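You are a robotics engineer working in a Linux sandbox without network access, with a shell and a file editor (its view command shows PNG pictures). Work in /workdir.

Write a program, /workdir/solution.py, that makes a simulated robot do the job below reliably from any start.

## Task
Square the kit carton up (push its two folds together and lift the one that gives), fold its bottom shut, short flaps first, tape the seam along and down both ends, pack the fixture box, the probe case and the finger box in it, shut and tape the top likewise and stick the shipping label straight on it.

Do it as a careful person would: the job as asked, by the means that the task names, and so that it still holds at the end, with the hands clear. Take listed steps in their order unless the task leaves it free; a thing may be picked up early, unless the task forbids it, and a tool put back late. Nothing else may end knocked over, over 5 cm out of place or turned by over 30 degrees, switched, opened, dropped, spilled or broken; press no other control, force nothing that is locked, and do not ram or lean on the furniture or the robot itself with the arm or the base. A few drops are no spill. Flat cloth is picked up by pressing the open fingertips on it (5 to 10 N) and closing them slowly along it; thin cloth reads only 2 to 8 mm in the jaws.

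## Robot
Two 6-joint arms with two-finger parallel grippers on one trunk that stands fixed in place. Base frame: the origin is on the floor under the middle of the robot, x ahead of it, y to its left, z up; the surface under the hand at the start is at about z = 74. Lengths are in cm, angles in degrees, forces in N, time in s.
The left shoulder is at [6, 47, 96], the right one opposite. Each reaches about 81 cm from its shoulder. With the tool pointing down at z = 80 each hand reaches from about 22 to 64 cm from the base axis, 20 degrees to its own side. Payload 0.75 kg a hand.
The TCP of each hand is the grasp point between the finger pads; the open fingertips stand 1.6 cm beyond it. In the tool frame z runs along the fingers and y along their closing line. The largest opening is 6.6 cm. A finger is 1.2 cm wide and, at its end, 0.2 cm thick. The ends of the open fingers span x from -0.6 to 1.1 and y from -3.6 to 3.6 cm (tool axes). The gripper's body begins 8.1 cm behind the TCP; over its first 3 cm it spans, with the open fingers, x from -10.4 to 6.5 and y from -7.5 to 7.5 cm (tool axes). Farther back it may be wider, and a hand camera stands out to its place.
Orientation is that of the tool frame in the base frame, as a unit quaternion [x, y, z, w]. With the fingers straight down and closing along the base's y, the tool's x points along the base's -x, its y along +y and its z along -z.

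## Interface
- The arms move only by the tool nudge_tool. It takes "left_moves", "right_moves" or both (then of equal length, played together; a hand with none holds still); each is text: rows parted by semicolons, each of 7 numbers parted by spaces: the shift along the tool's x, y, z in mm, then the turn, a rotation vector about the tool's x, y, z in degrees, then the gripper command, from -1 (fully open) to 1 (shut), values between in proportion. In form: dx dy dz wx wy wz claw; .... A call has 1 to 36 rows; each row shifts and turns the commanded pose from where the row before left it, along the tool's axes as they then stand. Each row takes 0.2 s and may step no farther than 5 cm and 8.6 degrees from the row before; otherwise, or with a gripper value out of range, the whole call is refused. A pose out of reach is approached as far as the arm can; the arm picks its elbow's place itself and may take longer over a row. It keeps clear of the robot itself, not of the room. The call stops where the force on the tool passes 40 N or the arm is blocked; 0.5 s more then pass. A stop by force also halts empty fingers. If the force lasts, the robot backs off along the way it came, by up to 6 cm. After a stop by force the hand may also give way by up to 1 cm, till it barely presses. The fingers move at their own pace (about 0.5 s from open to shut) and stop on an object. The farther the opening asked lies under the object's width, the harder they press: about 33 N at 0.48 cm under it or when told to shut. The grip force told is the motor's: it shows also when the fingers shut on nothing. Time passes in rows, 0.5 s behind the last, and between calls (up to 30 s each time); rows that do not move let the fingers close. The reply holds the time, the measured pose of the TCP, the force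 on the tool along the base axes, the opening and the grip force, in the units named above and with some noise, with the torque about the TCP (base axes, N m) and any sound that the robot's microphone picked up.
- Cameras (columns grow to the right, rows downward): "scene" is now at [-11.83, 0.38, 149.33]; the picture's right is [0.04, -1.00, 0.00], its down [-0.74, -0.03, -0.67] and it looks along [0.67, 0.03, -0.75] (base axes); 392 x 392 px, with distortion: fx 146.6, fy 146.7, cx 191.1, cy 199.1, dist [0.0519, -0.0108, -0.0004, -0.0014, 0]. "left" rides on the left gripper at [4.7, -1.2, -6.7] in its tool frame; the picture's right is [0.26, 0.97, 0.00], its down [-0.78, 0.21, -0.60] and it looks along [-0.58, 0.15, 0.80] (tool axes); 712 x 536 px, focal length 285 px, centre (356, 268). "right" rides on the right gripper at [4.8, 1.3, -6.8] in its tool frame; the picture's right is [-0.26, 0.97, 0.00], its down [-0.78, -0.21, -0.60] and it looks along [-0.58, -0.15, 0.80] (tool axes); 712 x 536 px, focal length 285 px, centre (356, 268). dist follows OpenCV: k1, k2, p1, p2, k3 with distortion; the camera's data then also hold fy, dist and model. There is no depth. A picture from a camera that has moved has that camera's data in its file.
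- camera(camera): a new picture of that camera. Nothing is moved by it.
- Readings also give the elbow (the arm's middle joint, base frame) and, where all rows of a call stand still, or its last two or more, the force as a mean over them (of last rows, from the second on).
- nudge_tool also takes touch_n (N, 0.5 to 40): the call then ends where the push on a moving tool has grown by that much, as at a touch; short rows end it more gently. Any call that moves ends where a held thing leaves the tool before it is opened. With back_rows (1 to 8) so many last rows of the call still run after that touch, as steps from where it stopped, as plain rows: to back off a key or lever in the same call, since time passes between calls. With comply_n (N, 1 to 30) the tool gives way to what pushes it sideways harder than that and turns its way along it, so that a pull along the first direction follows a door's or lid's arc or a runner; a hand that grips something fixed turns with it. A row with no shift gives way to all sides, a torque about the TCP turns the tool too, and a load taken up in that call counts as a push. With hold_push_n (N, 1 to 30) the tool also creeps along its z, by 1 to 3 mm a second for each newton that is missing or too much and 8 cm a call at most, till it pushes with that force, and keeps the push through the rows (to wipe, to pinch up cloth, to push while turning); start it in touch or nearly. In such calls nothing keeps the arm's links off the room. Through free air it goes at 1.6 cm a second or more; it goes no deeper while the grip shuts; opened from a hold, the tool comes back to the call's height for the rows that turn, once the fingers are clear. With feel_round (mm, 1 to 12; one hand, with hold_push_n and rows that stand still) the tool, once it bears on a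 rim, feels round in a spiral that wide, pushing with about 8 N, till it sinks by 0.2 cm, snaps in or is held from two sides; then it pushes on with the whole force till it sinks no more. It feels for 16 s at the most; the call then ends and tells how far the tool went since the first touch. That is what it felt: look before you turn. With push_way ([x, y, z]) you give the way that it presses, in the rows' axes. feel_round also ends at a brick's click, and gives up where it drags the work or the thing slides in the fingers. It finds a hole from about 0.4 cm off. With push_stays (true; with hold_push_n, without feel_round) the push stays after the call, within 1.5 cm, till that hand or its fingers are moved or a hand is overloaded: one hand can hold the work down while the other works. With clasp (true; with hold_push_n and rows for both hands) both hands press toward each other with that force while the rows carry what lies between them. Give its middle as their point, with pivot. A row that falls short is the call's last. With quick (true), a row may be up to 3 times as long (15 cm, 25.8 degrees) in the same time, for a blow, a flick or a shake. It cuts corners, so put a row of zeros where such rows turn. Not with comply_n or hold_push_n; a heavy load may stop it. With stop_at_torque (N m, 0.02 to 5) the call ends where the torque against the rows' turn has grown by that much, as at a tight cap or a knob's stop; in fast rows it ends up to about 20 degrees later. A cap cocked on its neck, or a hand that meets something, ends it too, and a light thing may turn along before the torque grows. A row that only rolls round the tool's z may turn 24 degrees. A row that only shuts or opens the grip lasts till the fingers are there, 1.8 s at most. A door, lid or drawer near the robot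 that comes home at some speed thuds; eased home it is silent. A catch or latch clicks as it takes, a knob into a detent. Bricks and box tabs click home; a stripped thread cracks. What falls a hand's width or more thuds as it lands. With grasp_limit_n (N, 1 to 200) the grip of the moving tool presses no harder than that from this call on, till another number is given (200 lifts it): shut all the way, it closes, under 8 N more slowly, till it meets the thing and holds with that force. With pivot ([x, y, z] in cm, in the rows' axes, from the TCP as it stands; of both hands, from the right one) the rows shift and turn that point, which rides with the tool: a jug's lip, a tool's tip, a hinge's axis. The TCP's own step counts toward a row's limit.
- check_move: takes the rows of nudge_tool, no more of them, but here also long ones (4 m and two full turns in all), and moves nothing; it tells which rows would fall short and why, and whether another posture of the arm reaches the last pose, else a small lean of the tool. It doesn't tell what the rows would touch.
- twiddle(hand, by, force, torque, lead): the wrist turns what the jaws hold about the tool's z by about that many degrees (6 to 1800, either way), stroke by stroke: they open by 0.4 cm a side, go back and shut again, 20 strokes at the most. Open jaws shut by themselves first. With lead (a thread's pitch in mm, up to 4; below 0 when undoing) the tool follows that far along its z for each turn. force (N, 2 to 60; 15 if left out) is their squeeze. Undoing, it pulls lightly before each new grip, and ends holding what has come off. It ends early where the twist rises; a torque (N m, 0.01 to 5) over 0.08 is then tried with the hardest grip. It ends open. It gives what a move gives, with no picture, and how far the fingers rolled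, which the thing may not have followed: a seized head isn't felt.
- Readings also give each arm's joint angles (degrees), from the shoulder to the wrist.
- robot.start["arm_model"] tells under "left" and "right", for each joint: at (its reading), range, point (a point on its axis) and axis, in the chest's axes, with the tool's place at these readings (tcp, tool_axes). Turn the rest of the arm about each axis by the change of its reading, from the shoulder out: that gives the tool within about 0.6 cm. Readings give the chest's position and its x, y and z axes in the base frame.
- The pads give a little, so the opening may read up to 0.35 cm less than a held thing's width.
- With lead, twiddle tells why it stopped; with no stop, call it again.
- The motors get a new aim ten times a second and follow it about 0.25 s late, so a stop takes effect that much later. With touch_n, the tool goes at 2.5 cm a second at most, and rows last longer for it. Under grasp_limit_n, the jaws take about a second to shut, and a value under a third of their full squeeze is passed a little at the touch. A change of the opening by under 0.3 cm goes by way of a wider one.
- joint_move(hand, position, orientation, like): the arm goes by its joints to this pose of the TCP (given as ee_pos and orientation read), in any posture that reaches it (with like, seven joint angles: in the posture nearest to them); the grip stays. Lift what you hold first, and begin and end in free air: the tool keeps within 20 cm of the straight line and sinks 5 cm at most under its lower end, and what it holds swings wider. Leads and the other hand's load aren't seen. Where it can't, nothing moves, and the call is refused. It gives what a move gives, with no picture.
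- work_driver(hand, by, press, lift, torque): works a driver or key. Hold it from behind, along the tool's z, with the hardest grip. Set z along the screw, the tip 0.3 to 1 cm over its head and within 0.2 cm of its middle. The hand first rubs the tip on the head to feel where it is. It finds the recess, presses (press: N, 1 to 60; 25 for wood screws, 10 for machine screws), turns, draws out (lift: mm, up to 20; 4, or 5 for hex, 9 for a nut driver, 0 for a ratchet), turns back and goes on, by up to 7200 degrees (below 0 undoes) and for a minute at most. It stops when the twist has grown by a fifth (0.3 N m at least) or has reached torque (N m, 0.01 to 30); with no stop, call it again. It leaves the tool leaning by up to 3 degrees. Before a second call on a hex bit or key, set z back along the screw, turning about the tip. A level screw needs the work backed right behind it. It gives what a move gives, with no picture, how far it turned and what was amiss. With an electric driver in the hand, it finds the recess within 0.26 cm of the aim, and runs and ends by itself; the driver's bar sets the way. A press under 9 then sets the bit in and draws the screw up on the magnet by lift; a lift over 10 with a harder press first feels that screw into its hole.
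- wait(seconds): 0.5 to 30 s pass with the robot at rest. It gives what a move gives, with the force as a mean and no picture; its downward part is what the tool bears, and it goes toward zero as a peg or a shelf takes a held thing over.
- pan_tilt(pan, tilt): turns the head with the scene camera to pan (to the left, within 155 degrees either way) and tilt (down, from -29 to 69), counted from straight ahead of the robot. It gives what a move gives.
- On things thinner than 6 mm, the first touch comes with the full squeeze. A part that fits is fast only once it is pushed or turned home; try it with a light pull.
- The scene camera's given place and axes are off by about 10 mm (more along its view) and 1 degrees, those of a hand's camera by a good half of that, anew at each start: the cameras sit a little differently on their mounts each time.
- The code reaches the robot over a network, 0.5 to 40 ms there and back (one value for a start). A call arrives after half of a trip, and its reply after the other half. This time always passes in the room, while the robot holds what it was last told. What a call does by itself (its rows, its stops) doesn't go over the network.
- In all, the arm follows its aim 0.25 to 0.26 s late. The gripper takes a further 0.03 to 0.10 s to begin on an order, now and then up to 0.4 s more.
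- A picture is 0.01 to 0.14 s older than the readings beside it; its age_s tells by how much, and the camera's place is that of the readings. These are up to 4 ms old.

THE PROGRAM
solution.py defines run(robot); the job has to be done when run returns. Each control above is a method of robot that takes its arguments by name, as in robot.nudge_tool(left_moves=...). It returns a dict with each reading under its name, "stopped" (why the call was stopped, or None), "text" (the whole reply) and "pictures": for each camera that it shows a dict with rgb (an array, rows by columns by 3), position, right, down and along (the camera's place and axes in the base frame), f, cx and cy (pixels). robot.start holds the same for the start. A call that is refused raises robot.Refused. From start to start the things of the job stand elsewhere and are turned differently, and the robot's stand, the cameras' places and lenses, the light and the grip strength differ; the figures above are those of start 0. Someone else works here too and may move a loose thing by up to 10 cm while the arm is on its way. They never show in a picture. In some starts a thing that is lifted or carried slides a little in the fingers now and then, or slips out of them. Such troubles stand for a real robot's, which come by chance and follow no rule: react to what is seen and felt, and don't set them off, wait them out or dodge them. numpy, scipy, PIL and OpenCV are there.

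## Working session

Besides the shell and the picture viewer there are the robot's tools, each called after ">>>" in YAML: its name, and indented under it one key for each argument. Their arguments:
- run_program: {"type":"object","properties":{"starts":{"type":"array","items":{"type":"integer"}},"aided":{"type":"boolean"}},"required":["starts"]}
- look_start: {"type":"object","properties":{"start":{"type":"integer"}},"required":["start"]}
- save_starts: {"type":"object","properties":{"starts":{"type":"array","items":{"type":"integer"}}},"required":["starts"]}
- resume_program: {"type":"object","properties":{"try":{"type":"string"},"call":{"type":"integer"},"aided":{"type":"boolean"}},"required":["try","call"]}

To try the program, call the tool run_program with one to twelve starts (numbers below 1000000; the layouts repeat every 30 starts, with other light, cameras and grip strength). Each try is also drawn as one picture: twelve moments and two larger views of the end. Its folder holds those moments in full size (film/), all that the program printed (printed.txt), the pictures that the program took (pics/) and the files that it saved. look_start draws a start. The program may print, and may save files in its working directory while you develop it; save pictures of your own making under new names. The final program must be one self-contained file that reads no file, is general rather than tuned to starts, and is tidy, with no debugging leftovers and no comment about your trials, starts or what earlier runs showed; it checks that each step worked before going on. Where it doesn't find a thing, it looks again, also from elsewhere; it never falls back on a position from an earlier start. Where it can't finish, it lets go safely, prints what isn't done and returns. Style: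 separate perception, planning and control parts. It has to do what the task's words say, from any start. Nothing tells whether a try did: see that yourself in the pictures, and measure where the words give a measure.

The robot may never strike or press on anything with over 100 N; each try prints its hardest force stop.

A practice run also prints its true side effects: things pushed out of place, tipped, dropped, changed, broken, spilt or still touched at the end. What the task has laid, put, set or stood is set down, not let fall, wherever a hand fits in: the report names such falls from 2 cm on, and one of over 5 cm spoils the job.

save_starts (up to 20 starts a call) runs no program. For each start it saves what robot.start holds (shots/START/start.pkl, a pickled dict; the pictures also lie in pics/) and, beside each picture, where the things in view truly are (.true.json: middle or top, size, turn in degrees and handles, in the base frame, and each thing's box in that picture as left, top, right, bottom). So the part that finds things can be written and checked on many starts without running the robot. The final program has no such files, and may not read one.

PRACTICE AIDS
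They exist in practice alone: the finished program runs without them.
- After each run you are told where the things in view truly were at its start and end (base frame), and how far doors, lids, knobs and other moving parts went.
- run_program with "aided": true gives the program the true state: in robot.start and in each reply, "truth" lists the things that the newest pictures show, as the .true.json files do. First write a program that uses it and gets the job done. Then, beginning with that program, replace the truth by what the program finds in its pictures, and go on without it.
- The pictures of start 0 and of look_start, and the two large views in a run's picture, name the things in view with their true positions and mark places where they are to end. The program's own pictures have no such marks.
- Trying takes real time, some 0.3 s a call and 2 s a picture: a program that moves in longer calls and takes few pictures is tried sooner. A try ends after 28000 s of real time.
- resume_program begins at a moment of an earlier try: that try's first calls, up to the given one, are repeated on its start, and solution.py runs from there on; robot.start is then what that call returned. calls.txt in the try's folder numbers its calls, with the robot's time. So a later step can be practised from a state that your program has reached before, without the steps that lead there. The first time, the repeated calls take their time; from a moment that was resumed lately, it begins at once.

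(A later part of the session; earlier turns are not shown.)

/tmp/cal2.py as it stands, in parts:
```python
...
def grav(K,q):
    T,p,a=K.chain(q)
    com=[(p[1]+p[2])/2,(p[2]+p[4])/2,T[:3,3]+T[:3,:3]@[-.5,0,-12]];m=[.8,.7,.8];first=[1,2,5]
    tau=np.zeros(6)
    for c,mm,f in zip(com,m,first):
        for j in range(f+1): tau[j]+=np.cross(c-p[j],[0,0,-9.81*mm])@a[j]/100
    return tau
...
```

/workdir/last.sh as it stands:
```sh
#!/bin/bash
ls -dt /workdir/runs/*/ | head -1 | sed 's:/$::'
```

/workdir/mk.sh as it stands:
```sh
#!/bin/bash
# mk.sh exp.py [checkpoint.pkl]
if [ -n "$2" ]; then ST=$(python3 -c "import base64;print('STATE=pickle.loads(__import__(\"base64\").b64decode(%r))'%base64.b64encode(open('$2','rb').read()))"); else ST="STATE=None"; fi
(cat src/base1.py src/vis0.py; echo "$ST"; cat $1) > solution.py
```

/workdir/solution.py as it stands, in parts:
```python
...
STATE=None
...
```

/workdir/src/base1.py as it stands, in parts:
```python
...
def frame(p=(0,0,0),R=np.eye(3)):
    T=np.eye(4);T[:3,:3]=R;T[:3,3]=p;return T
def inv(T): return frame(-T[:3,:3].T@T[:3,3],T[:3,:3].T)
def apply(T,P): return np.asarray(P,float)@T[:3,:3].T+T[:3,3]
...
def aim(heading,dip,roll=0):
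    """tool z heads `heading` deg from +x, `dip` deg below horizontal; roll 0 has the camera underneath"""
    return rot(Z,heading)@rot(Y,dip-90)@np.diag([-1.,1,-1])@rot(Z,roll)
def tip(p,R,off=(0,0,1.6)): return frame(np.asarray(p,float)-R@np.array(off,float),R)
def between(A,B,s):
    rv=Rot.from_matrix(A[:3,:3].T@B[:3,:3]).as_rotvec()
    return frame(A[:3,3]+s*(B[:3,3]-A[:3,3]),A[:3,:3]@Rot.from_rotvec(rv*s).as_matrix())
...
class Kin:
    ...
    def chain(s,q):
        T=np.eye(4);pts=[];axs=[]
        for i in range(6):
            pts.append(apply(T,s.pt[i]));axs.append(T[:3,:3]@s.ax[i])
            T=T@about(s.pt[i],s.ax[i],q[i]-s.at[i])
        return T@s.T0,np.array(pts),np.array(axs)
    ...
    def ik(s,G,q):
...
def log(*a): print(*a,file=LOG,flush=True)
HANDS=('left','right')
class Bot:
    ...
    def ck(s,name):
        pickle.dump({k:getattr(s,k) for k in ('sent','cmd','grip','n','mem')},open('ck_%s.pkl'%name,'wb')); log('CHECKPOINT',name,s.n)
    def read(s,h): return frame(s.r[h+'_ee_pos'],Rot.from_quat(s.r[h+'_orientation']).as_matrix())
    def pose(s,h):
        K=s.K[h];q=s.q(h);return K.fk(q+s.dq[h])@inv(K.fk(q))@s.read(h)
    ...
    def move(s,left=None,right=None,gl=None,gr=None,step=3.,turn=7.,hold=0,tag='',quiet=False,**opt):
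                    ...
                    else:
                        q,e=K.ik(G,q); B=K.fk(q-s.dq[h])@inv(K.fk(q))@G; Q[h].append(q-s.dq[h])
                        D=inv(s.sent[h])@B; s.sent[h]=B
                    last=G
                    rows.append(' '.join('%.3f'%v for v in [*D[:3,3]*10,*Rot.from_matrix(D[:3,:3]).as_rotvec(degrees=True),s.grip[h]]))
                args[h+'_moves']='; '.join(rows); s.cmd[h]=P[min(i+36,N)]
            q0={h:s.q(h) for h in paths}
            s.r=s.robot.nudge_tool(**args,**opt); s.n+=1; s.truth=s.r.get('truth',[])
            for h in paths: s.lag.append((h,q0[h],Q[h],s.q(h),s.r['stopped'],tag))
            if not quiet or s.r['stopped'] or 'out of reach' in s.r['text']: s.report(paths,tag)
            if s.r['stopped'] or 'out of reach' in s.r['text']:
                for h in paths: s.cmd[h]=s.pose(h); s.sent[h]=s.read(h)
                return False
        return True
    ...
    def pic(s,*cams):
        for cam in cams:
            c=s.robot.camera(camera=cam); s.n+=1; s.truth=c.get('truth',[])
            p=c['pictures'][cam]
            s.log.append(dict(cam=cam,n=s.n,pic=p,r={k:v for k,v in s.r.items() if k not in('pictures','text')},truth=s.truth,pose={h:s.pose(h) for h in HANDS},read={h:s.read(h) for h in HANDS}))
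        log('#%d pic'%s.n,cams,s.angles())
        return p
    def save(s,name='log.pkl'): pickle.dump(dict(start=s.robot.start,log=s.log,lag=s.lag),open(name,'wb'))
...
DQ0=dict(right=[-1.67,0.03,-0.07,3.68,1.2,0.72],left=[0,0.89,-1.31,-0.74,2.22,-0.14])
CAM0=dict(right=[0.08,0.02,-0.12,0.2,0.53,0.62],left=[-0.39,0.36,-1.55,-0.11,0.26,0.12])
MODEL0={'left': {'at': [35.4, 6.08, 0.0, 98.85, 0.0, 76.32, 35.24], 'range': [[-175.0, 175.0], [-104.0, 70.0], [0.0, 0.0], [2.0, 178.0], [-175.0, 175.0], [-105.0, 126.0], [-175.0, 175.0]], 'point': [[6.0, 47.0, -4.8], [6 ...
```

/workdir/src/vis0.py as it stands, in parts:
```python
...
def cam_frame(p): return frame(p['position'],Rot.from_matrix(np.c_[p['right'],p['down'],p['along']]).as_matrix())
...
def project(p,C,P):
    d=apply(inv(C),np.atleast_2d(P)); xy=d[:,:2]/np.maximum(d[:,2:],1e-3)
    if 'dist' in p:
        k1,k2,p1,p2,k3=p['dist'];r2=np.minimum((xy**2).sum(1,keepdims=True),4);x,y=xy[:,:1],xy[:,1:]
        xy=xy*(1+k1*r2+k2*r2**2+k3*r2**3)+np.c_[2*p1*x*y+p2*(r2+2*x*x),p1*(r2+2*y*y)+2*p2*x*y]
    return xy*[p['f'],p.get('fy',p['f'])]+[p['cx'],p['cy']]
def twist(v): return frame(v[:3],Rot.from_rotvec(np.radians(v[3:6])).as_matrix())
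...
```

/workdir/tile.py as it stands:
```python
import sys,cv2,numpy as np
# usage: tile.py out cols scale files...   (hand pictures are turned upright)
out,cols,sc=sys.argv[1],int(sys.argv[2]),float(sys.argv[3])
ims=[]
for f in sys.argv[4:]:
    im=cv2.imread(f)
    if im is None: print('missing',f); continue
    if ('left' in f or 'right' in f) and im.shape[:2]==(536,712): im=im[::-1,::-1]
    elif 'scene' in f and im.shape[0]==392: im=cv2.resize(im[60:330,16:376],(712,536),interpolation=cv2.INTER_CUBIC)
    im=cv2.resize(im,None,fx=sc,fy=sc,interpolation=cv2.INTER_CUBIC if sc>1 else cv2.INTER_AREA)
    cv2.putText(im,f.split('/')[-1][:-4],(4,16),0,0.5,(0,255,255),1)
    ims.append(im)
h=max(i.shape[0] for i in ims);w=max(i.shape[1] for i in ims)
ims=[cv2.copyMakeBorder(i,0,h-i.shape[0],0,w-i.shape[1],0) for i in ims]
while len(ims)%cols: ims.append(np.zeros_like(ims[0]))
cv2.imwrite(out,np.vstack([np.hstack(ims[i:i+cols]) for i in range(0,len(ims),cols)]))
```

View /workdir/v/a.png

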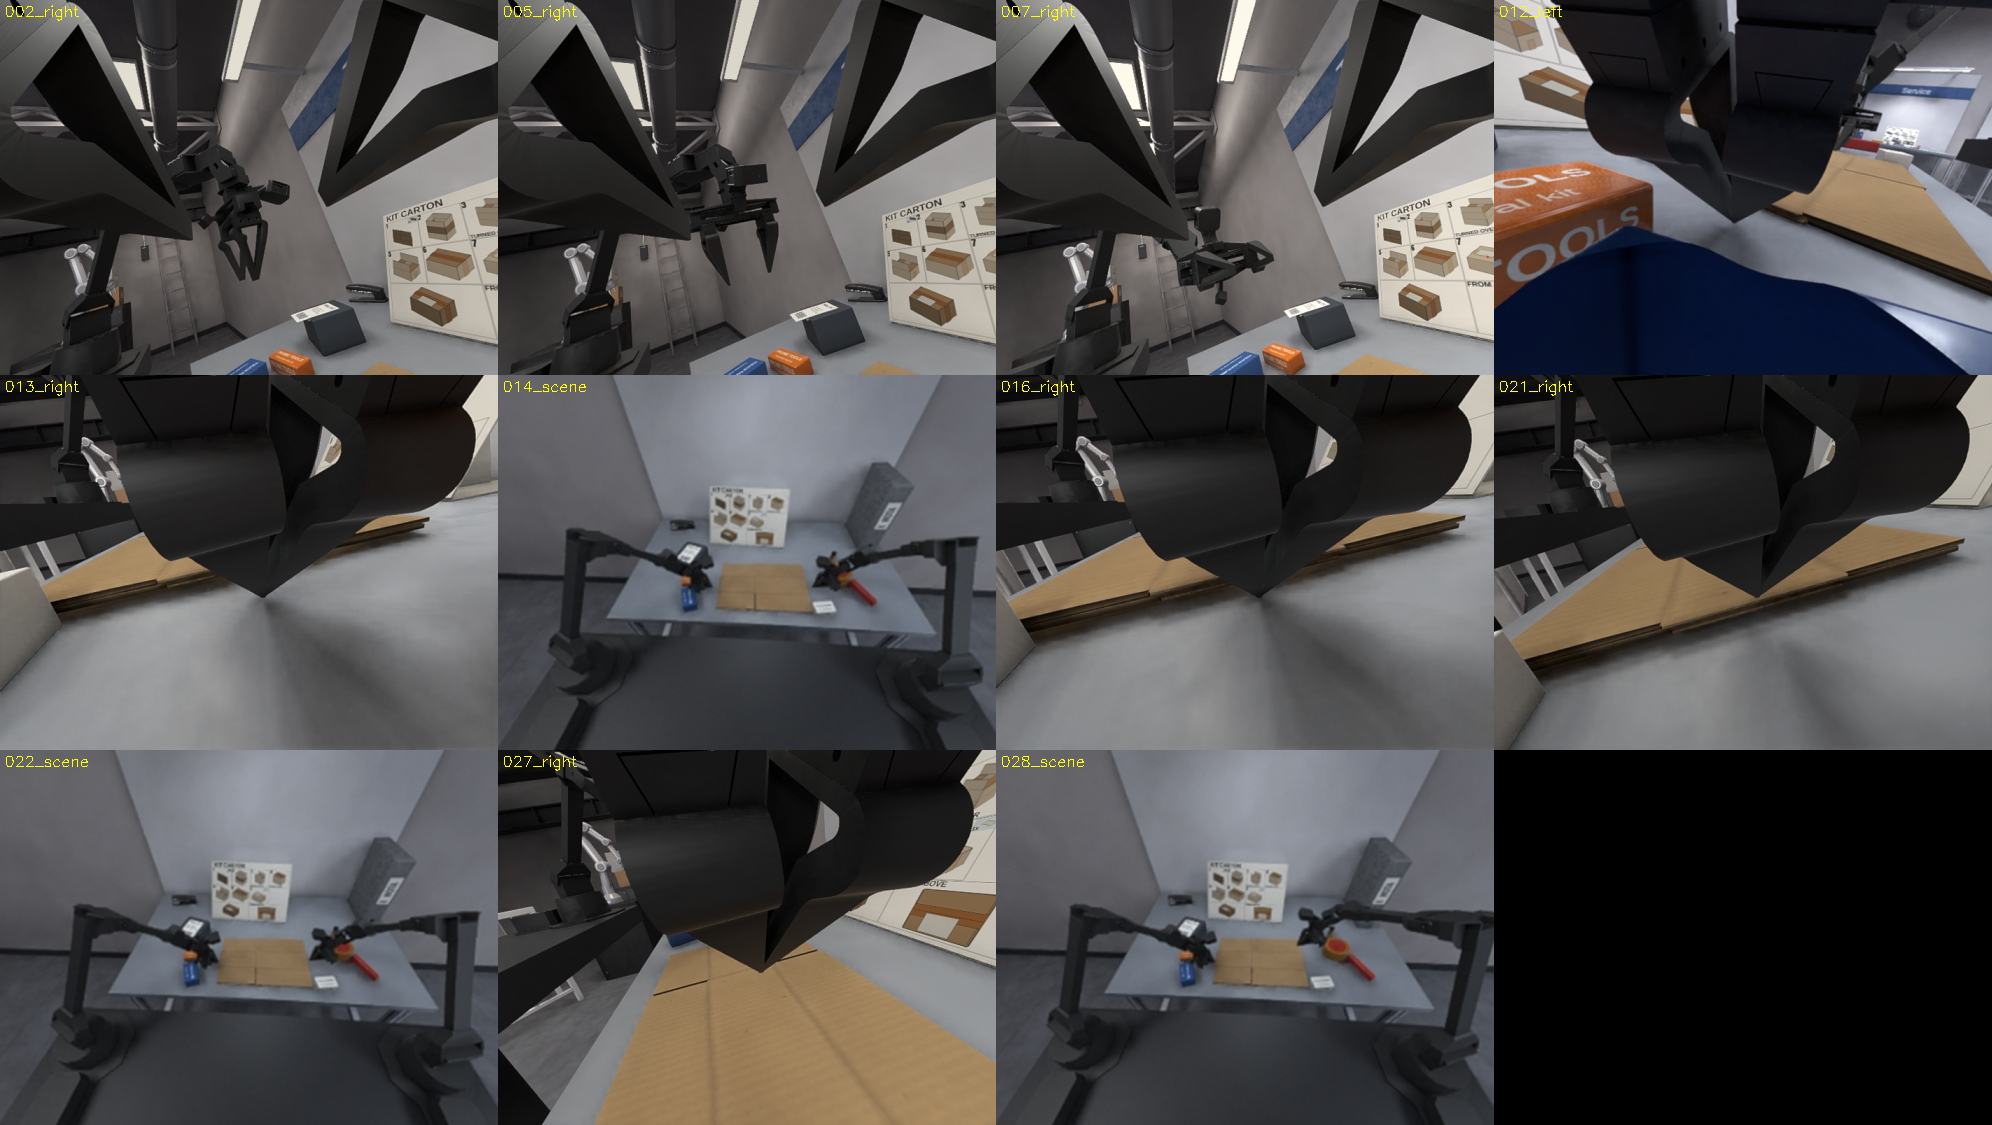

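```bash
cd /workdir; cat > /tmp/g.py <<'E'
import os;os.chdir('/tmp')
exec(open('/workdir/src/base1.py').read());exec(open('/workdir/src/vis0.py').read())
L=pickle.load(open('/workdir/runs/006_start0/log.pkl','rb'))['log']
ims=[]
for e,(ax,off) in zip(L[:3],((( 0,2),0),((1,2),0),((1,0),-10))):
    p=e['pic'];C=e['pose']['right']@inv(e['read']['right'])@cam_frame(p)@twist(CAM0['right']);T=e['pose']['left']
    u=np.arange(-14,14,.045);v=np.arange(-24,4,.045) if ax[1]==2 else np.arange(-14,14,.045)
    U,V=np.meshgrid(u,v);P=np.zeros((U.size,3))+off;P[:,ax[0]]=U.ravel();P[:,ax[1]]=V.ravel()
    m=project(p,C,apply(T,P)).reshape(*U.shape,2).astype(np.float32)
    im=cv2.remap(p['rgb'][:,:,::-1],m[...,0],m[...,1],cv2.INTER_CUBIC);im=(255*(im/255.)**.5).astype(np.uint8).copy()
    for a in range(-12,13,4): x=int((a-u[0])/.045);im[::4,x]=(0,255,0);cv2.putText(im,str(a),(x,12),0,.4,(0,255,255))
    for a in range(int(v[0])+2-(int(v[0])+2)%4+4,int(v[-1]),4): y=int((a-v[0])/.045);im[y,::4]=(0,255,0);cv2.putText(im,str(a),(2,y),0,.4,(0,255,255))
    print(apply(inv(T),C[:3,3]));ims.append(im)
cv2.imwrite('/workdir/v/a.png',np.hstack(ims))
E
python3 /tmp/g.py
```

```text
[  9.75 -31.43  -1.06]
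[-31.16 -10.17  -0.99]
[ -2.28 -17.1   25.36]
```

View /workdir/v/a.png

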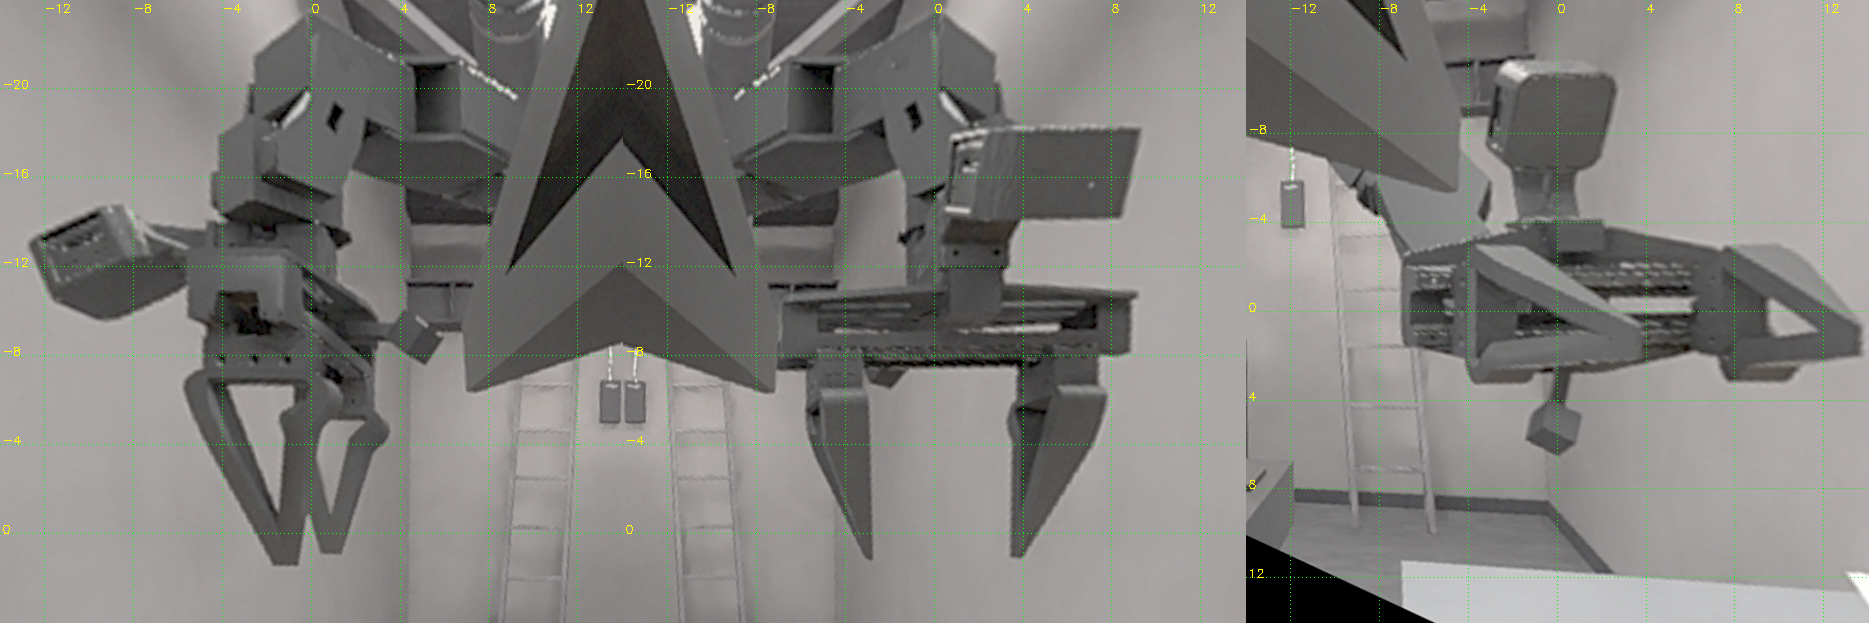

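```bash
cd /workdir
cat > src/e2.py <<'E'
def run(robot):
    b=Bot(robot,DQ0,MODEL0,STATE)
    RL=aim(-90,75,0);RR=aim(90,70)
    b.move(left=tip([48,19,86],RL),right=tip([48,-28.5,84],RR),quiet=True)
    b.move(left=tip([48,17.2,76.0],RL),right=tip([48,-27.2,76.0],RR),step=1.5,quiet=True)
    b.move(left=tip([48,17.2,72],RL),step=.25,touch_n=5,tag='touch')
    b.move(right=tip([48,-27.2,72],RR),step=.25,touch_n=5,tag='touch')
    zl=apply(b.pose('left'),[0,0,1.6])[2];zr=apply(b.pose('right'),[0,0,1.6])[2];log(zl,zr)
    b.move(left=tip([48,15.5,zl-.1],RL),right=tip([48,-25.2,zr-.1],RR),step=.3,tag='near')
    def arc(a,dy,dl,r=16.3): return dict(right=tip([48,-8.5+dy-r*np.cos(np.radians(a)),zr+.7*(a>3)+r*np.sin(np.radians(a))],RR),left=tip([48,15.5+dy,zl-.1],aim(-90,dl)))
    for a,dy,dl in ((1,0,75),(5,0,75),(10,0,75),(20,0,75),(35,-3,75),(50,-7,70),(60,-8,50),(75,-8,45)):
        b.move(**arc(a,dy,dl),step=.7,turn=3,tag='a%d'%a)
        if a in (10,50,75): b.pic('left','right','scene')
    b.ck('a')
    b.save()
E
./mk.sh src/e2.py; cat > see.sh <<'E'
#!/bin/bash
# see.sh cols scale [grep pattern]
cd /workdir; R=$(./last.sh); echo $R; cat $R/log.txt | cut -c1-170 | grep -v "pic (" | uniq; tail -n 5 $R/printed.txt; python3 tile.py v/a.png ${1:-4} ${2:-0.7} $(ls $R/pics/*.png | grep -v /000 | grep "${3:-png}")
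E
chmod +x see.sh
```

```text
(no output)
```

>>> run_program:
  starts: [0]
  aided: true

```text
start 0: the program ran to its end; ended at 25 s after 22 calls; force stops 0; side effects: pk carton left is still touched; picture: runs/007_start0/film.png
truly, at the start (base frame, cm): kit carton middle [48.0, 3.5, 74.2], turned -90.0 degrees; fixture box middle [37.5, 27.2, 76.2], turned -162.0 degrees; kit carton inside top [43.5, 3.5, 82.8], turned -90.0 degrees; probe case middle [48.6, 27.9, 75.4], turned -80.0 degrees; finger box middle [35.8, -29.9, 75.7], turned -81.0 degrees; shipping label middle [60.7, 31.7, 81.5], turned -107.0 degrees; kit carton back bottom flap middle [38.6, -13.5, 75.2], turned to 0.0 degrees (shut 90.0, open 0.0); kit carton back wall middle [48.0, -13.5, 75.2], turned to 178.0 degrees (shut 90.0, open 0.0); kit carton front bottom flap middle [38.6, 3.5, 74.2], turned to 0.0 degrees (shut 90.0, open 0.0); kit carton left bottom flap middle [39.0, 7.0, 74.9], turned to 0.0 degrees (shut 90.0, open 0.0); kit carton left wall middle [48.0, 7.0, 74.9], turned to 2.0 degrees (shut 90.0, open 0.0); kit carton back top flap middle [57.4, -13.5, 75.2], turned to 0.0 degrees (shut 90.0, open 0.0); label feeder middle [63.2, 30.9, 77.7], turned -107.0 degrees; kit carton left top flap middle [57.0, 7.0, 74.9], turned to 0.0 degrees (shut 90.0, open 0.0); kit carton front top flap middle [57.4, 3.5, 74.2], turned to 0.0 degrees (shut 90.0, open 0.0); red tape gun middle [51.6, -42.4, 76.9], turned 26.0 degrees
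truly, at the end (base frame, cm): kit carton middle [48.5, -4.9, 74.2], turned -91.0 degrees; fixture box middle [37.5, 27.2, 76.2], turned -162.0 degrees; kit carton inside top [44.0, -4.8, 82.8], turned -91.0 degrees; probe case middle [48.6, 27.9, 75.4], turned -80.0 degrees; finger box middle [35.3, -37.4, 75.7], turned -91.0 degrees; shipping label middle [60.7, 31.7, 81.5], turned -107.0 degrees; kit carton left wall middle [48.5, -1.4, 74.9], turned to 2.0 degrees (shut 90.0, open 0.0); kit carton left bottom flap middle [39.6, -1.3, 74.9], turned to 0.0 degrees (shut 90.0, open 0.0); kit carton left top flap middle [57.5, -1.5, 74.9], turned to 0.0 degrees (shut 90.0, open 0.0); kit carton front bottom flap middle [39.1, -4.8, 74.2], turned to 0.0 degrees (shut 90.0, open 0.0); kit carton front top flap middle [57.9, -5.1, 74.2], turned to 0.0 degrees (shut 90.0, open 0.0); kit carton back wall middle [48.2, -21.9, 75.2], turned to 178.0 degrees (shut 90.0, open 0.0); kit carton back bottom flap middle [38.8, -21.8, 75.2], turned to 0.0 degrees (shut 90.0, open 0.0); kit carton back top flap middle [57.6, -22.0, 75.2], turned to 0.0 degrees (shut 90.0, open 0.0); red tape gun middle [51.6, -42.4, 76.9], turned 26.0 degrees; label feeder middle [63.2, 30.9, 77.7], turned -107.0 degrees
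truly, parts that move: kit carton back bottom flap turns from 90 (shut) to 0 (open) degrees: 0 at the start, 0 to 0 on the way, 0 at the end; kit carton back wall turns from 90 (shut) to 0 (open) degrees: 178 at the start, 178 to 178 on the way, 178 at the end; kit carton front bottom flap turns from 90 (shut) to 0 (open) degrees: 0 at the start, 0 to 0 on the way, 0 at the end; kit carton left bottom flap turns from 90 (shut) to 0 (open) degrees: 0 at the start, 0 to 0 on the way, 0 at the end; kit carton left wall turns from 90 (shut) to 0 (open) degrees: 2 at the start, 2 to 2 on the way, 2 at the end; kit carton back top flap turns from 90 (shut) to 0 (open) degrees: 0 at the start, 0 to 0 on the way, 0 at the end; kit carton left top flap turns from 90 (shut) to 0 (open) degrees: 0 at the start, 0 to 0 on the way, 0 at the end; kit carton front top flap turns from 90 (shut) to 0 (open) degrees: 0 at the start, 0 to 0 on the way, 0 at the end
```

```bash
cd /workdir; ./see.sh 3 0.6
```

```text
/workdir/runs/007_start0
#3 touch l p[48.2 17.8 75.6] e[0.2 0.2 2. ] 0d F[-1  2  2] w6.60 g0 q[ 30  43  86  19  43 -72]
    ! stopped in row 12 (left hand): the force on the tool changed by as much as was asked; the commanded pose now lies on the row's line, as far along as the tool got
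      bb=0 bt=0 bw=178 fb=0 ft=0 lb=0 lt=0 lw=2 c[48.0, 3.5, 74.2] y-90 t0 t[51.6, -42.4, 76.9] y26 t0
#4 touch r p[ 48.2 -27.7  75.8] e[0.2 0.1 2.3] 1d F[-1 -2  1] w6.58 g0 q[ 18  38  98  27  41 -97]
    ! stopped in row 12 (right hand): the force on the tool changed by as much as was asked; the commanded pose now lies on the row's line, as far along as the tool got
      bb=0 bt=0 bw=178 fb=0 ft=0 lb=0 lt=0 lw=2 c[48.0, 3.5, 74.2] y-90 t0 t[51.6, -42.4, 76.9] y26 t0
74.04408147369836 74.27726724063974
#5 near l p[48.1 16.3 75.7] e[0.1 0.4 0.2] 0d F[-7  5  2] w6.61 g0 q[ 31  44  84  18  44 -70]
#5 near r p[ 48.  -26.3  75.9] e[-0.  -0.5  0.2] 0d F[-7 -3  2] w6.59 g0 q[ 20  38  98  26  41 -94]
      bb=0 bt=0 bw=178 fb=0 ft=0 lb=0 lt=0 lw=2 c[48.0, 3.6, 74.2] y-90 t0 t[51.6, -42.4, 76.9] y26 t0
#6 a1 l p[48.1 16.3 75.7] e[0.1 0.4 0.2] 0d F[-6  4  2] w6.61 g0 q[ 31  44  84  18  44 -70]
#6 a1 r p[ 48.  -26.2  75.9] e[ 0.  -0.9 -0.1] 1d F[-4 -4  0] w6.59 g0 q[ 20  38  97  25  41 -93]
      bb=0 bt=0 bw=178 fb=0 ft=0 lb=0 lt=0 lw=2 c[48.1, 3.6, 74.2] y-90 t0 t[51.6, -42.4, 76.9] y26 t0
#7 a5 l p[48.1 16.3 75.7] e[0.1 0.4 0.2] 0d F[-6  4  2] w6.61 g0 q[ 31  44  84  18  44 -70]
#7 a5 r p[ 47.6 -25.8  77. ] e[-0.4 -0.5 -0.9] 1d F[-1 -1 -4] w6.59 g0 q[ 21  37  97  24  43 -91]
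      bb=0 bt=0 bw=178 fb=0 ft=0 lb=0 lt=0 lw=2 c[48.0, 3.7, 74.2] y-90 t0 t[51.6, -42.4, 76.9] y26 t0
#8 a10 l p[48.1 16.3 75.7] e[0.1 0.4 0.2] 0d F[-6  4  2] w6.61 g0 q[ 31  44  84  18  44 -70]
#8 a10 r p[ 47.6 -25.5  78.3] e[-0.4 -0.4 -1. ] 1d F[ 0 -1 -4] w6.59 g0 q[ 21  35  97  23  44 -90]
      bb=0 bt=0 bw=178 fb=0 ft=0 lb=0 lt=0 lw=2 c[48.1, 3.6, 74.2] y-90 t0 t[51.6, -42.4, 76.9] y26 t0
#12 a20 l p[48.1 16.3 75.7] e[0.1 0.4 0.2] 0d F[-4  4  1] w6.61 g0 q[ 31  44  84  18  44 -70]
#12 a20 r p[ 47.5 -24.8  80.9] e[-0.5 -0.4 -1.1] 1d F[ 0 -1 -4] w6.59 g0 q[ 22  32  96  21  48 -86]
      bb=0 bw=178 fb=0 ft=0 lb=0 lt=0 lw=2 rb=-0 rt=-0 rw=2 c[48.1, 3.6, 74.2] y-90 t0
#13 a35 l p[48.1 13.6 75.6] e[0.1 0.6 0.1] 1d F[-7  6  3] w6.61 g0 q[ 34  46  79  17  46 -65]
#13 a35 r p[ 47.4 -25.3  84.9] e[-0.6  0.1 -1. ] 2d F[-1  0 -4] w6.59 g0 q[ 21  28  95  20  53 -85]
      bb=0 bw=178 fb=0 ft=0 lb=0 lt=0 lw=2 rb=-0 rt=-0 rw=2 c[48.2, 0.9, 74.2] y-90 t0
#14 a50 l p[48.4  9.7 75.6] e[0.4 0.7 0.1] 1d F[-8  8  4] w6.61 g0 q[ 36  50  73  22  46 -66]
#14 a50 r p[ 47.4 -26.4  88. ] e[-0.6  0.2 -0.9] 1d F[ 0  1 -4] w6.59 g0 q[ 20  24  94  19  58 -84]
      bb=0 bw=178 fb=0 ft=0 lb=0 lt=0 lw=2 rb=0 rt=-0 rw=2 c[48.3, -3.1, 74.2] y-90 t0
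#18 a60 l p[48.1  8.1 75.8] e[ 0.1 -0.4  0.6] 1d F[ 1 -1  2] w6.61 g0 q[  32   49   82   58   38 -101]
#18 a60 r p[ 47.7 -25.6  89.5] e[-0.3 -0.4 -1.1] 1d F[ 0 -2 -3] w6.59 g0 q[ 21  24  92  18  60 -81]
      bb=0 bt=0 bw=178 fb=0 ft=0 lb=0 lt=0 lw=2 rt=-0 c[48.5, -4.9, 74.2] y-91 t0 t[51.6, -42.4, 76.9] y26 t0
#19 a75 l p[48.2  8.2 75.8] e[ 0.2 -0.4  0.7] 1d F[ 2 -2  3] w6.61 g0 q[  30   50   84   68   39 -111]
#19 a75 r p[ 47.8 -21.7  92.3] e[-0.2 -0.4  0.1] 0d F[-6 -4 -1] w6.59 g0 q[ 26  24  86  16  63 -75]
      bb=0 bt=0 bw=178 fb=0 ft=0 lb=0 lt=0 lw=2 rt=-0 c[48.5, -4.9, 74.2] y-91 t0 t[51.6, -42.4, 76.9] y26 t0
CHECKPOINT a 22
```

View /workdir/v/a.png

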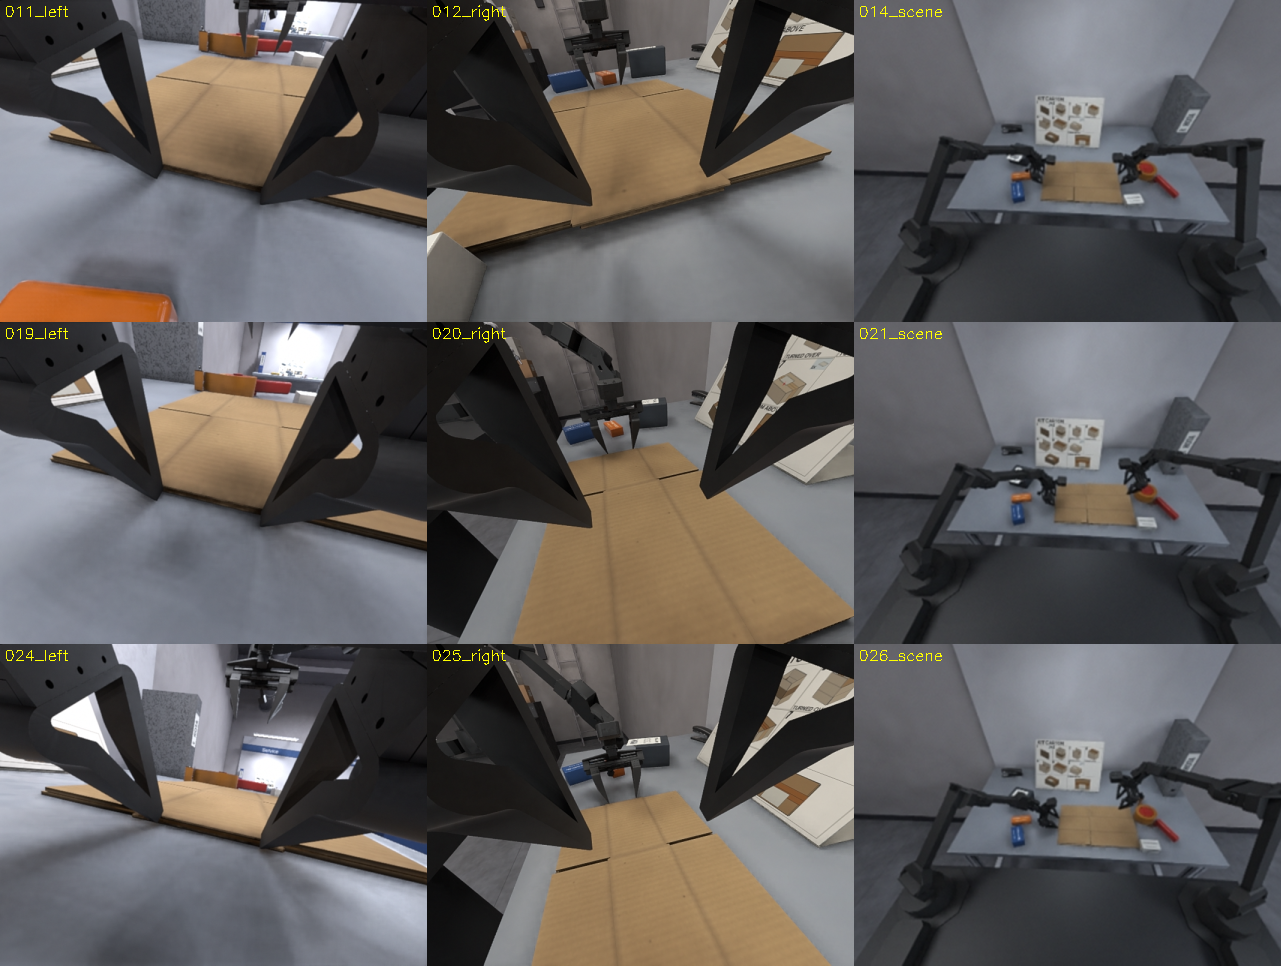

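```bash
cd /workdir; sed -i "s/s.lag.append((h,q0\[h\],Q\[h\],s.q(h),s.r\['stopped'\],tag))/s.lag.append((h,q0[h],Q[h],s.q(h),s.r['stopped'],tag,s.r[h+'_force'],s.r[h+'_torque'],s.read(h)))/" src/base1.py; cat > src/e3.py <<'E'
def run(robot):
    b=Bot(robot,DQ0,MODEL0,STATE)
    rng=np.random.default_rng(2)
    b.move(left=frame([40,30,98],aim(0,90)),right=frame([40,-30,98],aim(0,90)))
    for k in range(90):
        G={}
        for h,sg in (('right',-1),('left',1)):
            while True:
                if k%3: g=b.cmd[h]@twist(rng.normal(0,1,6)*[2,2,2,4,4,4])
                else: g=frame([rng.uniform(30,55),sg*rng.uniform(14,40),rng.uniform(92,115)],aim(-sg*rng.uniform(0,80),rng.uniform(10,95),rng.uniform(-70,70)))
                q=b.q(h);ok=g[2,3]>90
                for t in np.linspace(.1,1,10):
                    q,e=b.K[h].ik(between(b.cmd[h],g,t),q)
                    if e>.1 or q[4]<20 or q[2]<20: ok=False;break
                if ok: break
            G[h]=g
        b.move(**G,quiet=True,step=3 if k%3==0 else 1,turn=7 if k%3==0 else 2)
        if k%5==0: b.move(left=b.cmd['left'],right=b.cmd['right'],hold=4,quiet=True,tag='hold')
    b.save()
E
./mk.sh src/e3.py
```

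```text
(no output)
```

>>> run_program:
  starts: [0,3]

```text
start 0: the program ran to its end; ended at 211 s after 109 calls; force stops 0; side effects: none; picture: runs/008_start0/film.png
truly, at the start (base frame, cm): kit carton middle [48.0, 3.5, 74.2], turned -90.0 degrees; fixture box middle [37.5, 27.2, 76.2], turned -162.0 degrees; kit carton inside top [43.5, 3.5, 82.8], turned -90.0 degrees; probe case middle [48.6, 27.9, 75.4], turned -80.0 degrees; finger box middle [35.8, -29.9, 75.7], turned -81.0 degrees; shipping label middle [60.7, 31.7, 81.5], turned -107.0 degrees; kit carton back bottom flap middle [38.6, -13.5, 75.2], turned to 0.0 degrees (shut 90.0, open 0.0); kit carton back wall middle [48.0, -13.5, 75.2], turned to 178.0 degrees (shut 90.0, open 0.0); kit carton front bottom flap middle [38.6, 3.5, 74.2], turned to 0.0 degrees (shut 90.0, open 0.0); kit carton left bottom flap middle [39.0, 7.0, 74.9], turned to 0.0 degrees (shut 90.0, open 0.0); kit carton left wall middle [48.0, 7.0, 74.9], turned to 2.0 degrees (shut 90.0, open 0.0); kit carton back top flap middle [57.4, -13.5, 75.2], turned to 0.0 degrees (shut 90.0, open 0.0); label feeder middle [63.2, 30.9, 77.7], turned -107.0 degrees; kit carton left top flap middle [57.0, 7.0, 74.9], turned to 0.0 degrees (shut 90.0, open 0.0); kit carton front top flap middle [57.4, 3.5, 74.2], turned to 0.0 degrees (shut 90.0, open 0.0); red tape gun middle [51.6, -42.4, 76.9], turned 26.0 degrees
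truly, at the end (base frame, cm): kit carton middle [48.0, 3.5, 74.2], turned -90.0 degrees; fixture box middle [37.5, 27.2, 76.2], turned -162.0 degrees; kit carton inside top [43.5, 3.5, 82.8], turned -90.0 degrees; probe case middle [48.6, 27.9, 75.4], turned -80.0 degrees; finger box middle [35.8, -29.9, 75.7], turned -81.0 degrees; shipping label middle [60.7, 31.7, 81.5], turned -107.0 degrees; label feeder middle [63.2, 30.9, 77.7], turned -107.0 degrees; kit carton left wall middle [48.0, 7.0, 74.9], turned to 2.0 degrees (shut 90.0, open 0.0); kit carton left top flap middle [57.0, 7.0, 74.9], turned to 0.0 degrees (shut 90.0, open 0.0); kit carton left bottom flap middle [39.0, 7.0, 74.9], turned to 0.0 degrees (shut 90.0, open 0.0); kit carton back bottom flap middle [38.6, -13.5, 75.2], turned to 0.0 degrees (shut 90.0, open 0.0); kit carton front top flap middle [57.4, 3.5, 74.2], turned to 0.0 degrees (shut 90.0, open 0.0); kit carton front bottom flap middle [38.6, 3.5, 74.2], turned to 0.0 degrees (shut 90.0, open 0.0); kit carton back wall middle [48.0, -13.5, 75.2], turned to 178.0 degrees (shut 90.0, open 0.0)
truly, parts that move: kit carton back bottom flap turns from 90 (shut) to 0 (open) degrees: 0 at the start, 0 to 0 on the way, 0 at the end; kit carton back wall turns from 90 (shut) to 0 (open) degrees: 178 at the start, 178 to 178 on the way, 178 at the end; kit carton front bottom flap turns from 90 (shut) to 0 (open) degrees: 0 at the start, 0 to 0 on the way, 0 at the end; kit carton left bottom flap turns from 90 (shut) to 0 (open) degrees: 0 at the start, 0 to 0 on the way, 0 at the end; kit carton left wall turns from 90 (shut) to 0 (open) degrees: 2 at the start, 2 to 2 on the way, 2 at the end; kit carton back top flap turns from 90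 (shut) to 0 (open) degrees: 0 at the start, 0 to 0 on the way, 0 at the end; kit carton left top flap turns from 90 (shut) to 0 (open) degrees: 0 at the start, 0 to 0 on the way, 0 at the end; kit carton front top flap turns from 90 (shut) to 0 (open) degrees: 0 at the start, 0 to 0 on the way, 0 at the end

start 3: the program ran to its end; ended at 208 s after 109 calls; force stops 0; side effects: none; picture: runs/008_start3/film.png
truly, at the start (base frame, cm): kit carton middle [48.0, 3.5, 74.2], turned -90.0 degrees; fixture box middle [37.4, 35.9, 76.2], turned -64.0 degrees; kit carton inside top [43.5, 3.5, 82.8], turned -90.0 degrees; probe case middle [51.0, 30.9, 75.4], turned 86.0 degrees; finger box middle [36.3, -34.0, 75.7], turned -88.0 degrees; shipping label middle [62.3, 26.9, 81.5], turned -125.0 degrees; kit carton back bottom flap middle [38.6, -13.5, 75.2], turned to 0.0 degrees (shut 90.0, open 0.0); kit carton left bottom flap middle [39.0, 7.0, 74.9], turned to 0.0 degrees (shut 90.0, open 0.0); kit carton front bottom flap middle [38.6, 3.5, 74.2], turned to 0.0 degrees (shut 90.0, open 0.0); kit carton back wall middle [48.0, -13.5, 75.2], turned to 178.0 degrees (shut 90.0, open 0.0); kit carton left wall middle [48.0, 7.0, 74.9], turned to 2.0 degrees (shut 90.0, open 0.0); kit carton back top flap middle [57.4, -13.5, 75.2], turned to 0.0 degrees (shut 90.0, open 0.0); kit carton left top flap middle [57.0, 7.0, 74.9], turned to 0.0 degrees (shut 90.0, open 0.0); label feeder middle [64.4, 25.4, 77.7], turned -125.0 degrees; kit carton front top flap middle [57.4, 3.5, 74.2], turned to 0.0 degrees (shut 90.0, open 0.0)
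truly, at the end (base frame, cm): kit carton middle [48.0, 3.5, 74.2], turned -90.0 degrees; fixture box middle [37.4, 35.9, 76.2], turned -64.0 degrees; kit carton inside top [43.5, 3.5, 82.8], turned -90.0 degrees; probe case middle [51.0, 30.9, 75.4], turned 86.0 degrees; finger box middle [36.3, -34.0, 75.7], turned -88.0 degrees; shipping label middle [62.3, 26.9, 81.5], turned -125.0 degrees; label feeder middle [64.4, 25.4, 77.7], turned -125.0 degrees; kit carton left wall middle [48.0, 7.0, 74.9], turned to 2.0 degrees (shut 90.0, open 0.0); kit carton left top flap middle [57.0, 7.0, 74.9], turned to 0.0 degrees (shut 90.0, open 0.0); kit carton left bottom flap middle [39.0, 7.0, 74.9], turned to 0.0 degrees (shut 90.0, open 0.0); kit carton front top flap middle [57.4, 3.5, 74.2], turned to 0.0 degrees (shut 90.0, open 0.0); kit carton front bottom flap middle [38.6, 3.5, 74.2], turned to 0.0 degrees (shut 90.0, open 0.0); kit carton back bottom flap middle [38.6, -13.5, 75.2], turned to 0.0 degrees (shut 90.0, open 0.0); kit carton back wall middle [48.0, -13.5, 75.2], turned to 178.0 degrees (shut 90.0, open 0.0)
truly, parts that move: kit carton back bottom flap turns from 90 (shut) to 0 (open) degrees: 0 at the start, 0 to 0 on the way, 0 at the end; kit carton left bottom flap turns from 90 (shut) to 0 (open) degrees: 0 at the start, 0 to 0 on the way, 0 at the end; kit carton front bottom flap turns from 90 (shut) to 0 (open) degrees: 0 at the start, 0 to 0 on the way, 0 at the end; kit carton back wall turns from 90 (shut) to 0 (open) degrees: 178 at the start, 178 to 178 on the way, 178 at the end; kit carton left wall turns from 90 (shut) to 0 (open) degrees: 2 at the start, 2 to 2 on the way, 2 at the end; kit carton back top flap turns from 90 (shut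) to 0 (open) degrees: 0 at the start, 0 to 0 on the way, 0 at the end; kit carton left top flap turns from 90 (shut) to 0 (open) degrees: 0 at the start, 0 to 0 on the way, 0 at the end; kit carton front top flap turns from 90 (shut) to 0 (open) degrees: 0 at the start, 0 to 0 on the way, 0 at the end
```

```bash
cd /workdir; cat > /tmp/k.py <<'E'
import os,sys;os.chdir('/tmp')
exec(open('/workdir/src/base1.py').read())
exec(open('/tmp/cal2.py').read().split('import sys')[1].split('for run')[0])
for run in sys.argv[1:]:
  L=pickle.load(open('/workdir/runs/%s/log.pkl'%run,'rb'))
  for hand in HANDS:
    K=Kin(MODEL0[hand],np.array([0,0,96.]));E=[];TAU=[];S=[];G=[];dr=[];last=None
    for h,q0,Q,q,st,tag,F,M,R in L['lag']:
        if h!=hand or st: continue
        if tag=='hold': dr.append(K.ik(R,q)[0]-last);continue
        if len(Q)<2: continue
        q=K.ik(R,q)[0];last=q
        T,p,a=K.chain(q);J=np.r_[np.cross(a,T[:3,3]-p).T/100,a.T]
        E.append(Q[-1]-q);TAU.append(J.T@np.r_[F,M]);S.append(Q[-1]-Q[max(-len(Q),-4)]);G.append(grav(K,q))
    E,TAU,S,G=map(np.array,(E,TAU,S,G));print(run,hand,len(E),'drift in hold',np.abs(dr).mean(0))
    for j in range(6):
        A=np.c_[np.radians(E[:,j]),G[:,j],np.ones(len(E))];x=np.linalg.lstsq(A,TAU[:,j],rcond=None)[0]
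        m=abs(S[:,j])>1.2;sg=np.sign(S[m,j]);B=np.c_[sg,sg*abs(G[m,j]),G[m,j],np.ones(m.sum())];y=np.linalg.lstsq(B,E[m,j],rcond=None)[0]
        B2=np.c_[sg,np.ones(m.sum())];y2=np.linalg.lstsq(B2,E[m,j],rcond=None)[0]
        print('  j',j,'tau=[kp,g,1]',x,'sd %.2f'%np.std(A@x-TAU[:,j]),'| err=[sg,sg|g|,g,1]',y,'sd %.2f'%np.std(B@y-E[m,j]),'| [sg,1]',y2,'sd %.2f'%np.std(B2@y2-E[m,j]),'G %.1f'%G[:,j].mean())
E
python3 /tmp/k.py 008_start0 008_start3 2>&1 || ls runs
```

```text
008_start0 left 91 drift in hold [0.05 0.06 0.12 0.16 0.16 0.16]
  j 0 tau=[kp,g,1] [-40.8    0.    -0.12] sd 0.44 | err=[sg,sg|g|,g,1] [ 0.24  0.    0.   -0.13] sd 0.18 | [sg,1] [ 0.24 -0.13] sd 0.18 G 0.0
  j 1 tau=[kp,g,1] [-9.93  0.06  0.04] sd 0.76 | err=[sg,sg|g|,g,1] [ 0.07  0.12 -0.1   0.4 ] sd 0.18 | [sg,1] [ 0.53 -0.02] sd 0.30 G 4.5
  j 2 tau=[kp,g,1] [-155.14   -1.05    2.49] sd 0.76 | err=[sg,sg|g|,g,1] [ 0.41  0.06 -0.3   0.52] sd 0.26 | [sg,1] [ 0.62 -0.54] sd 0.28 G 3.5
  j 3 tau=[kp,g,1] [ 2.39 -0.15  0.  ] sd 0.22 | err=[sg,sg|g|,g,1] [0.13 0.67 1.46 0.12] sd 0.49 | [sg,1] [ 0.18 -0.03] sd 0.56 G -0.1
  j 4 tau=[kp,g,1] [53.38 -0.47 -0.01] sd 1.07 | err=[sg,sg|g|,g,1] [0.2  0.15 0.38 0.09] sd 0.27 | [sg,1] [0.25 0.14] sd 0.28 G 0.2
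  j 5 tau=[kp,g,1] [-2.02  0.33 -0.  ] sd 0.05 | err=[sg,sg|g|,g,1] [  0.46 -13.49   7.7   -0.02] sd 0.61 | [sg,1] [ 0.28 -0.01] sd 0.64 G 0.0
008_start0 right 91 drift in hold [0.06 0.09 0.18 0.16 0.14 0.12]
  j 0 tau=[kp,g,1] [-17.85   0.     0.22] sd 0.48 | err=[sg,sg|g|,g,1] [0.27 0.   0.   0.39] sd 0.40 | [sg,1] [0.27 0.39] sd 0.40 G 0.0
  j 1 tau=[kp,g,1] [ 8.37  0.1  -0.17] sd 0.69 | err=[sg,sg|g|,g,1] [-0.08  0.12 -0.08  0.46] sd 0.27 | [sg,1] [0.38 0.19] sd 0.36 G 4.3
  j 2 tau=[kp,g,1] [-143.37   -0.4     0.01] sd 0.96 | err=[sg,sg|g|,g,1] [ 0.62 -0.01 -0.15 -0.13] sd 0.30 | [sg,1] [ 0.59 -0.64] sd 0.31 G 3.5
  j 3 tau=[kp,g,1] [0.68 0.07 0.02] sd 0.24 | err=[sg,sg|g|,g,1] [ 0.07  0.72  1.38 -0.87] sd 0.67 | [sg,1] [ 0.13 -0.99] sd 0.73 G -0.1
  j 4 tau=[kp,g,1] [40.89 -1.03  0.31] sd 1.07 | err=[sg,sg|g|,g,1] [ 0.34 -0.38  0.86 -0.19] sd 0.37 | [sg,1] [ 0.24 -0.04] sd 0.40 G 0.2
  j 5 tau=[kp,g,1] [-1.38  0.18  0.02] sd 0.05 | err=[sg,sg|g|,g,1] [ 0.32 -6.63 11.83  0.58] sd 0.68 | [sg,1] [0.26 0.6 ] sd 0.70 G 0.0
008_start3 left 91 drift in hold [0.04 0.05 0.09 0.15 0.09 0.12]
  j 0 tau=[kp,g,1] [-35.02   0.    -0.1 ] sd 0.42 | err=[sg,sg|g|,g,1] [ 0.27  0.    0.   -0.12] sd 0.23 | [sg,1] [ 0.27 -0.12] sd 0.23 G 0.0
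  j 1 tau=[kp,g,1] [-8.94  0.07 -0.05] sd 0.65 | err=[sg,sg|g|,g,1] [ 0.17  0.1  -0.14  0.55] sd 0.21 | [sg,1] [ 0.54 -0.05] sd 0.33 G 4.5
  j 2 tau=[kp,g,1] [-124.36   -1.18    3.4 ] sd 0.88 | err=[sg,sg|g|,g,1] [ 0.    0.17 -0.5   1.3 ] sd 0.33 | [sg,1] [ 0.61 -0.45] sd 0.36 G 3.5
  j 3 tau=[kp,g,1] [ 4.35 -0.14 -0.01] sd 0.21 | err=[sg,sg|g|,g,1] [ 0.23  0.39  1.04 -0.04] sd 0.49 | [sg,1] [ 0.25 -0.14] sd 0.53 G -0.1
  j 4 tau=[kp,g,1] [55.   -0.36 -0.01] sd 0.94 | err=[sg,sg|g|,g,1] [0.17 0.17 0.07 0.1 ] sd 0.35 | [sg,1] [0.21 0.1 ] sd 0.36 G 0.2
  j 5 tau=[kp,g,1] [-3.01  0.55  0.  ] sd 0.05 | err=[sg,sg|g|,g,1] [ 0.57 -9.64  6.55  0.04] sd 0.51 | [sg,1] [0.44 0.04] sd 0.53 G 0.0
008_start3 right 91 drift in hold [0.04 0.09 0.13 0.12 0.1  0.12]
  j 0 tau=[kp,g,1] [-20.72   0.     0.24] sd 0.47 | err=[sg,sg|g|,g,1] [0.25 0.   0.   0.4 ] sd 0.44 | [sg,1] [0.25 0.4 ] sd 0.44 G 0.0
  j 1 tau=[kp,g,1] [ 4.23  0.04 -0.  ] sd 0.59 | err=[sg,sg|g|,g,1] [-0.06  0.12 -0.08  0.51] sd 0.29 | [sg,1] [0.42 0.24] sd 0.38 G 4.3
  j 2 tau=[kp,g,1] [-129.18   -0.68    1.1 ] sd 0.86 | err=[sg,sg|g|,g,1] [ 0.7  -0.04 -0.11 -0.23] sd 0.34 | [sg,1] [ 0.57 -0.62] sd 0.35 G 3.5
  j 3 tau=[kp,g,1] [2.08 0.13 0.03] sd 0.22 | err=[sg,sg|g|,g,1] [ 0.14  0.71  1.39 -0.93] sd 0.72 | [sg,1] [ 0.2  -1.05] sd 0.78 G -0.1
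  j 4 tau=[kp,g,1] [54.4  -1.13  0.37] sd 0.97 | err=[sg,sg|g|,g,1] [ 0.27 -0.24  0.65 -0.22] sd 0.36 | [sg,1] [ 0.2 -0.1] sd 0.37 G 0.2
  j 5 tau=[kp,g,1] [-1.34 -0.37  0.02] sd 0.05 | err=[sg,sg|g|,g,1] [ 0.43 -5.76 13.89  0.63] sd 0.70 | [sg,1] [0.37 0.66] sd 0.73 G 0.0
```

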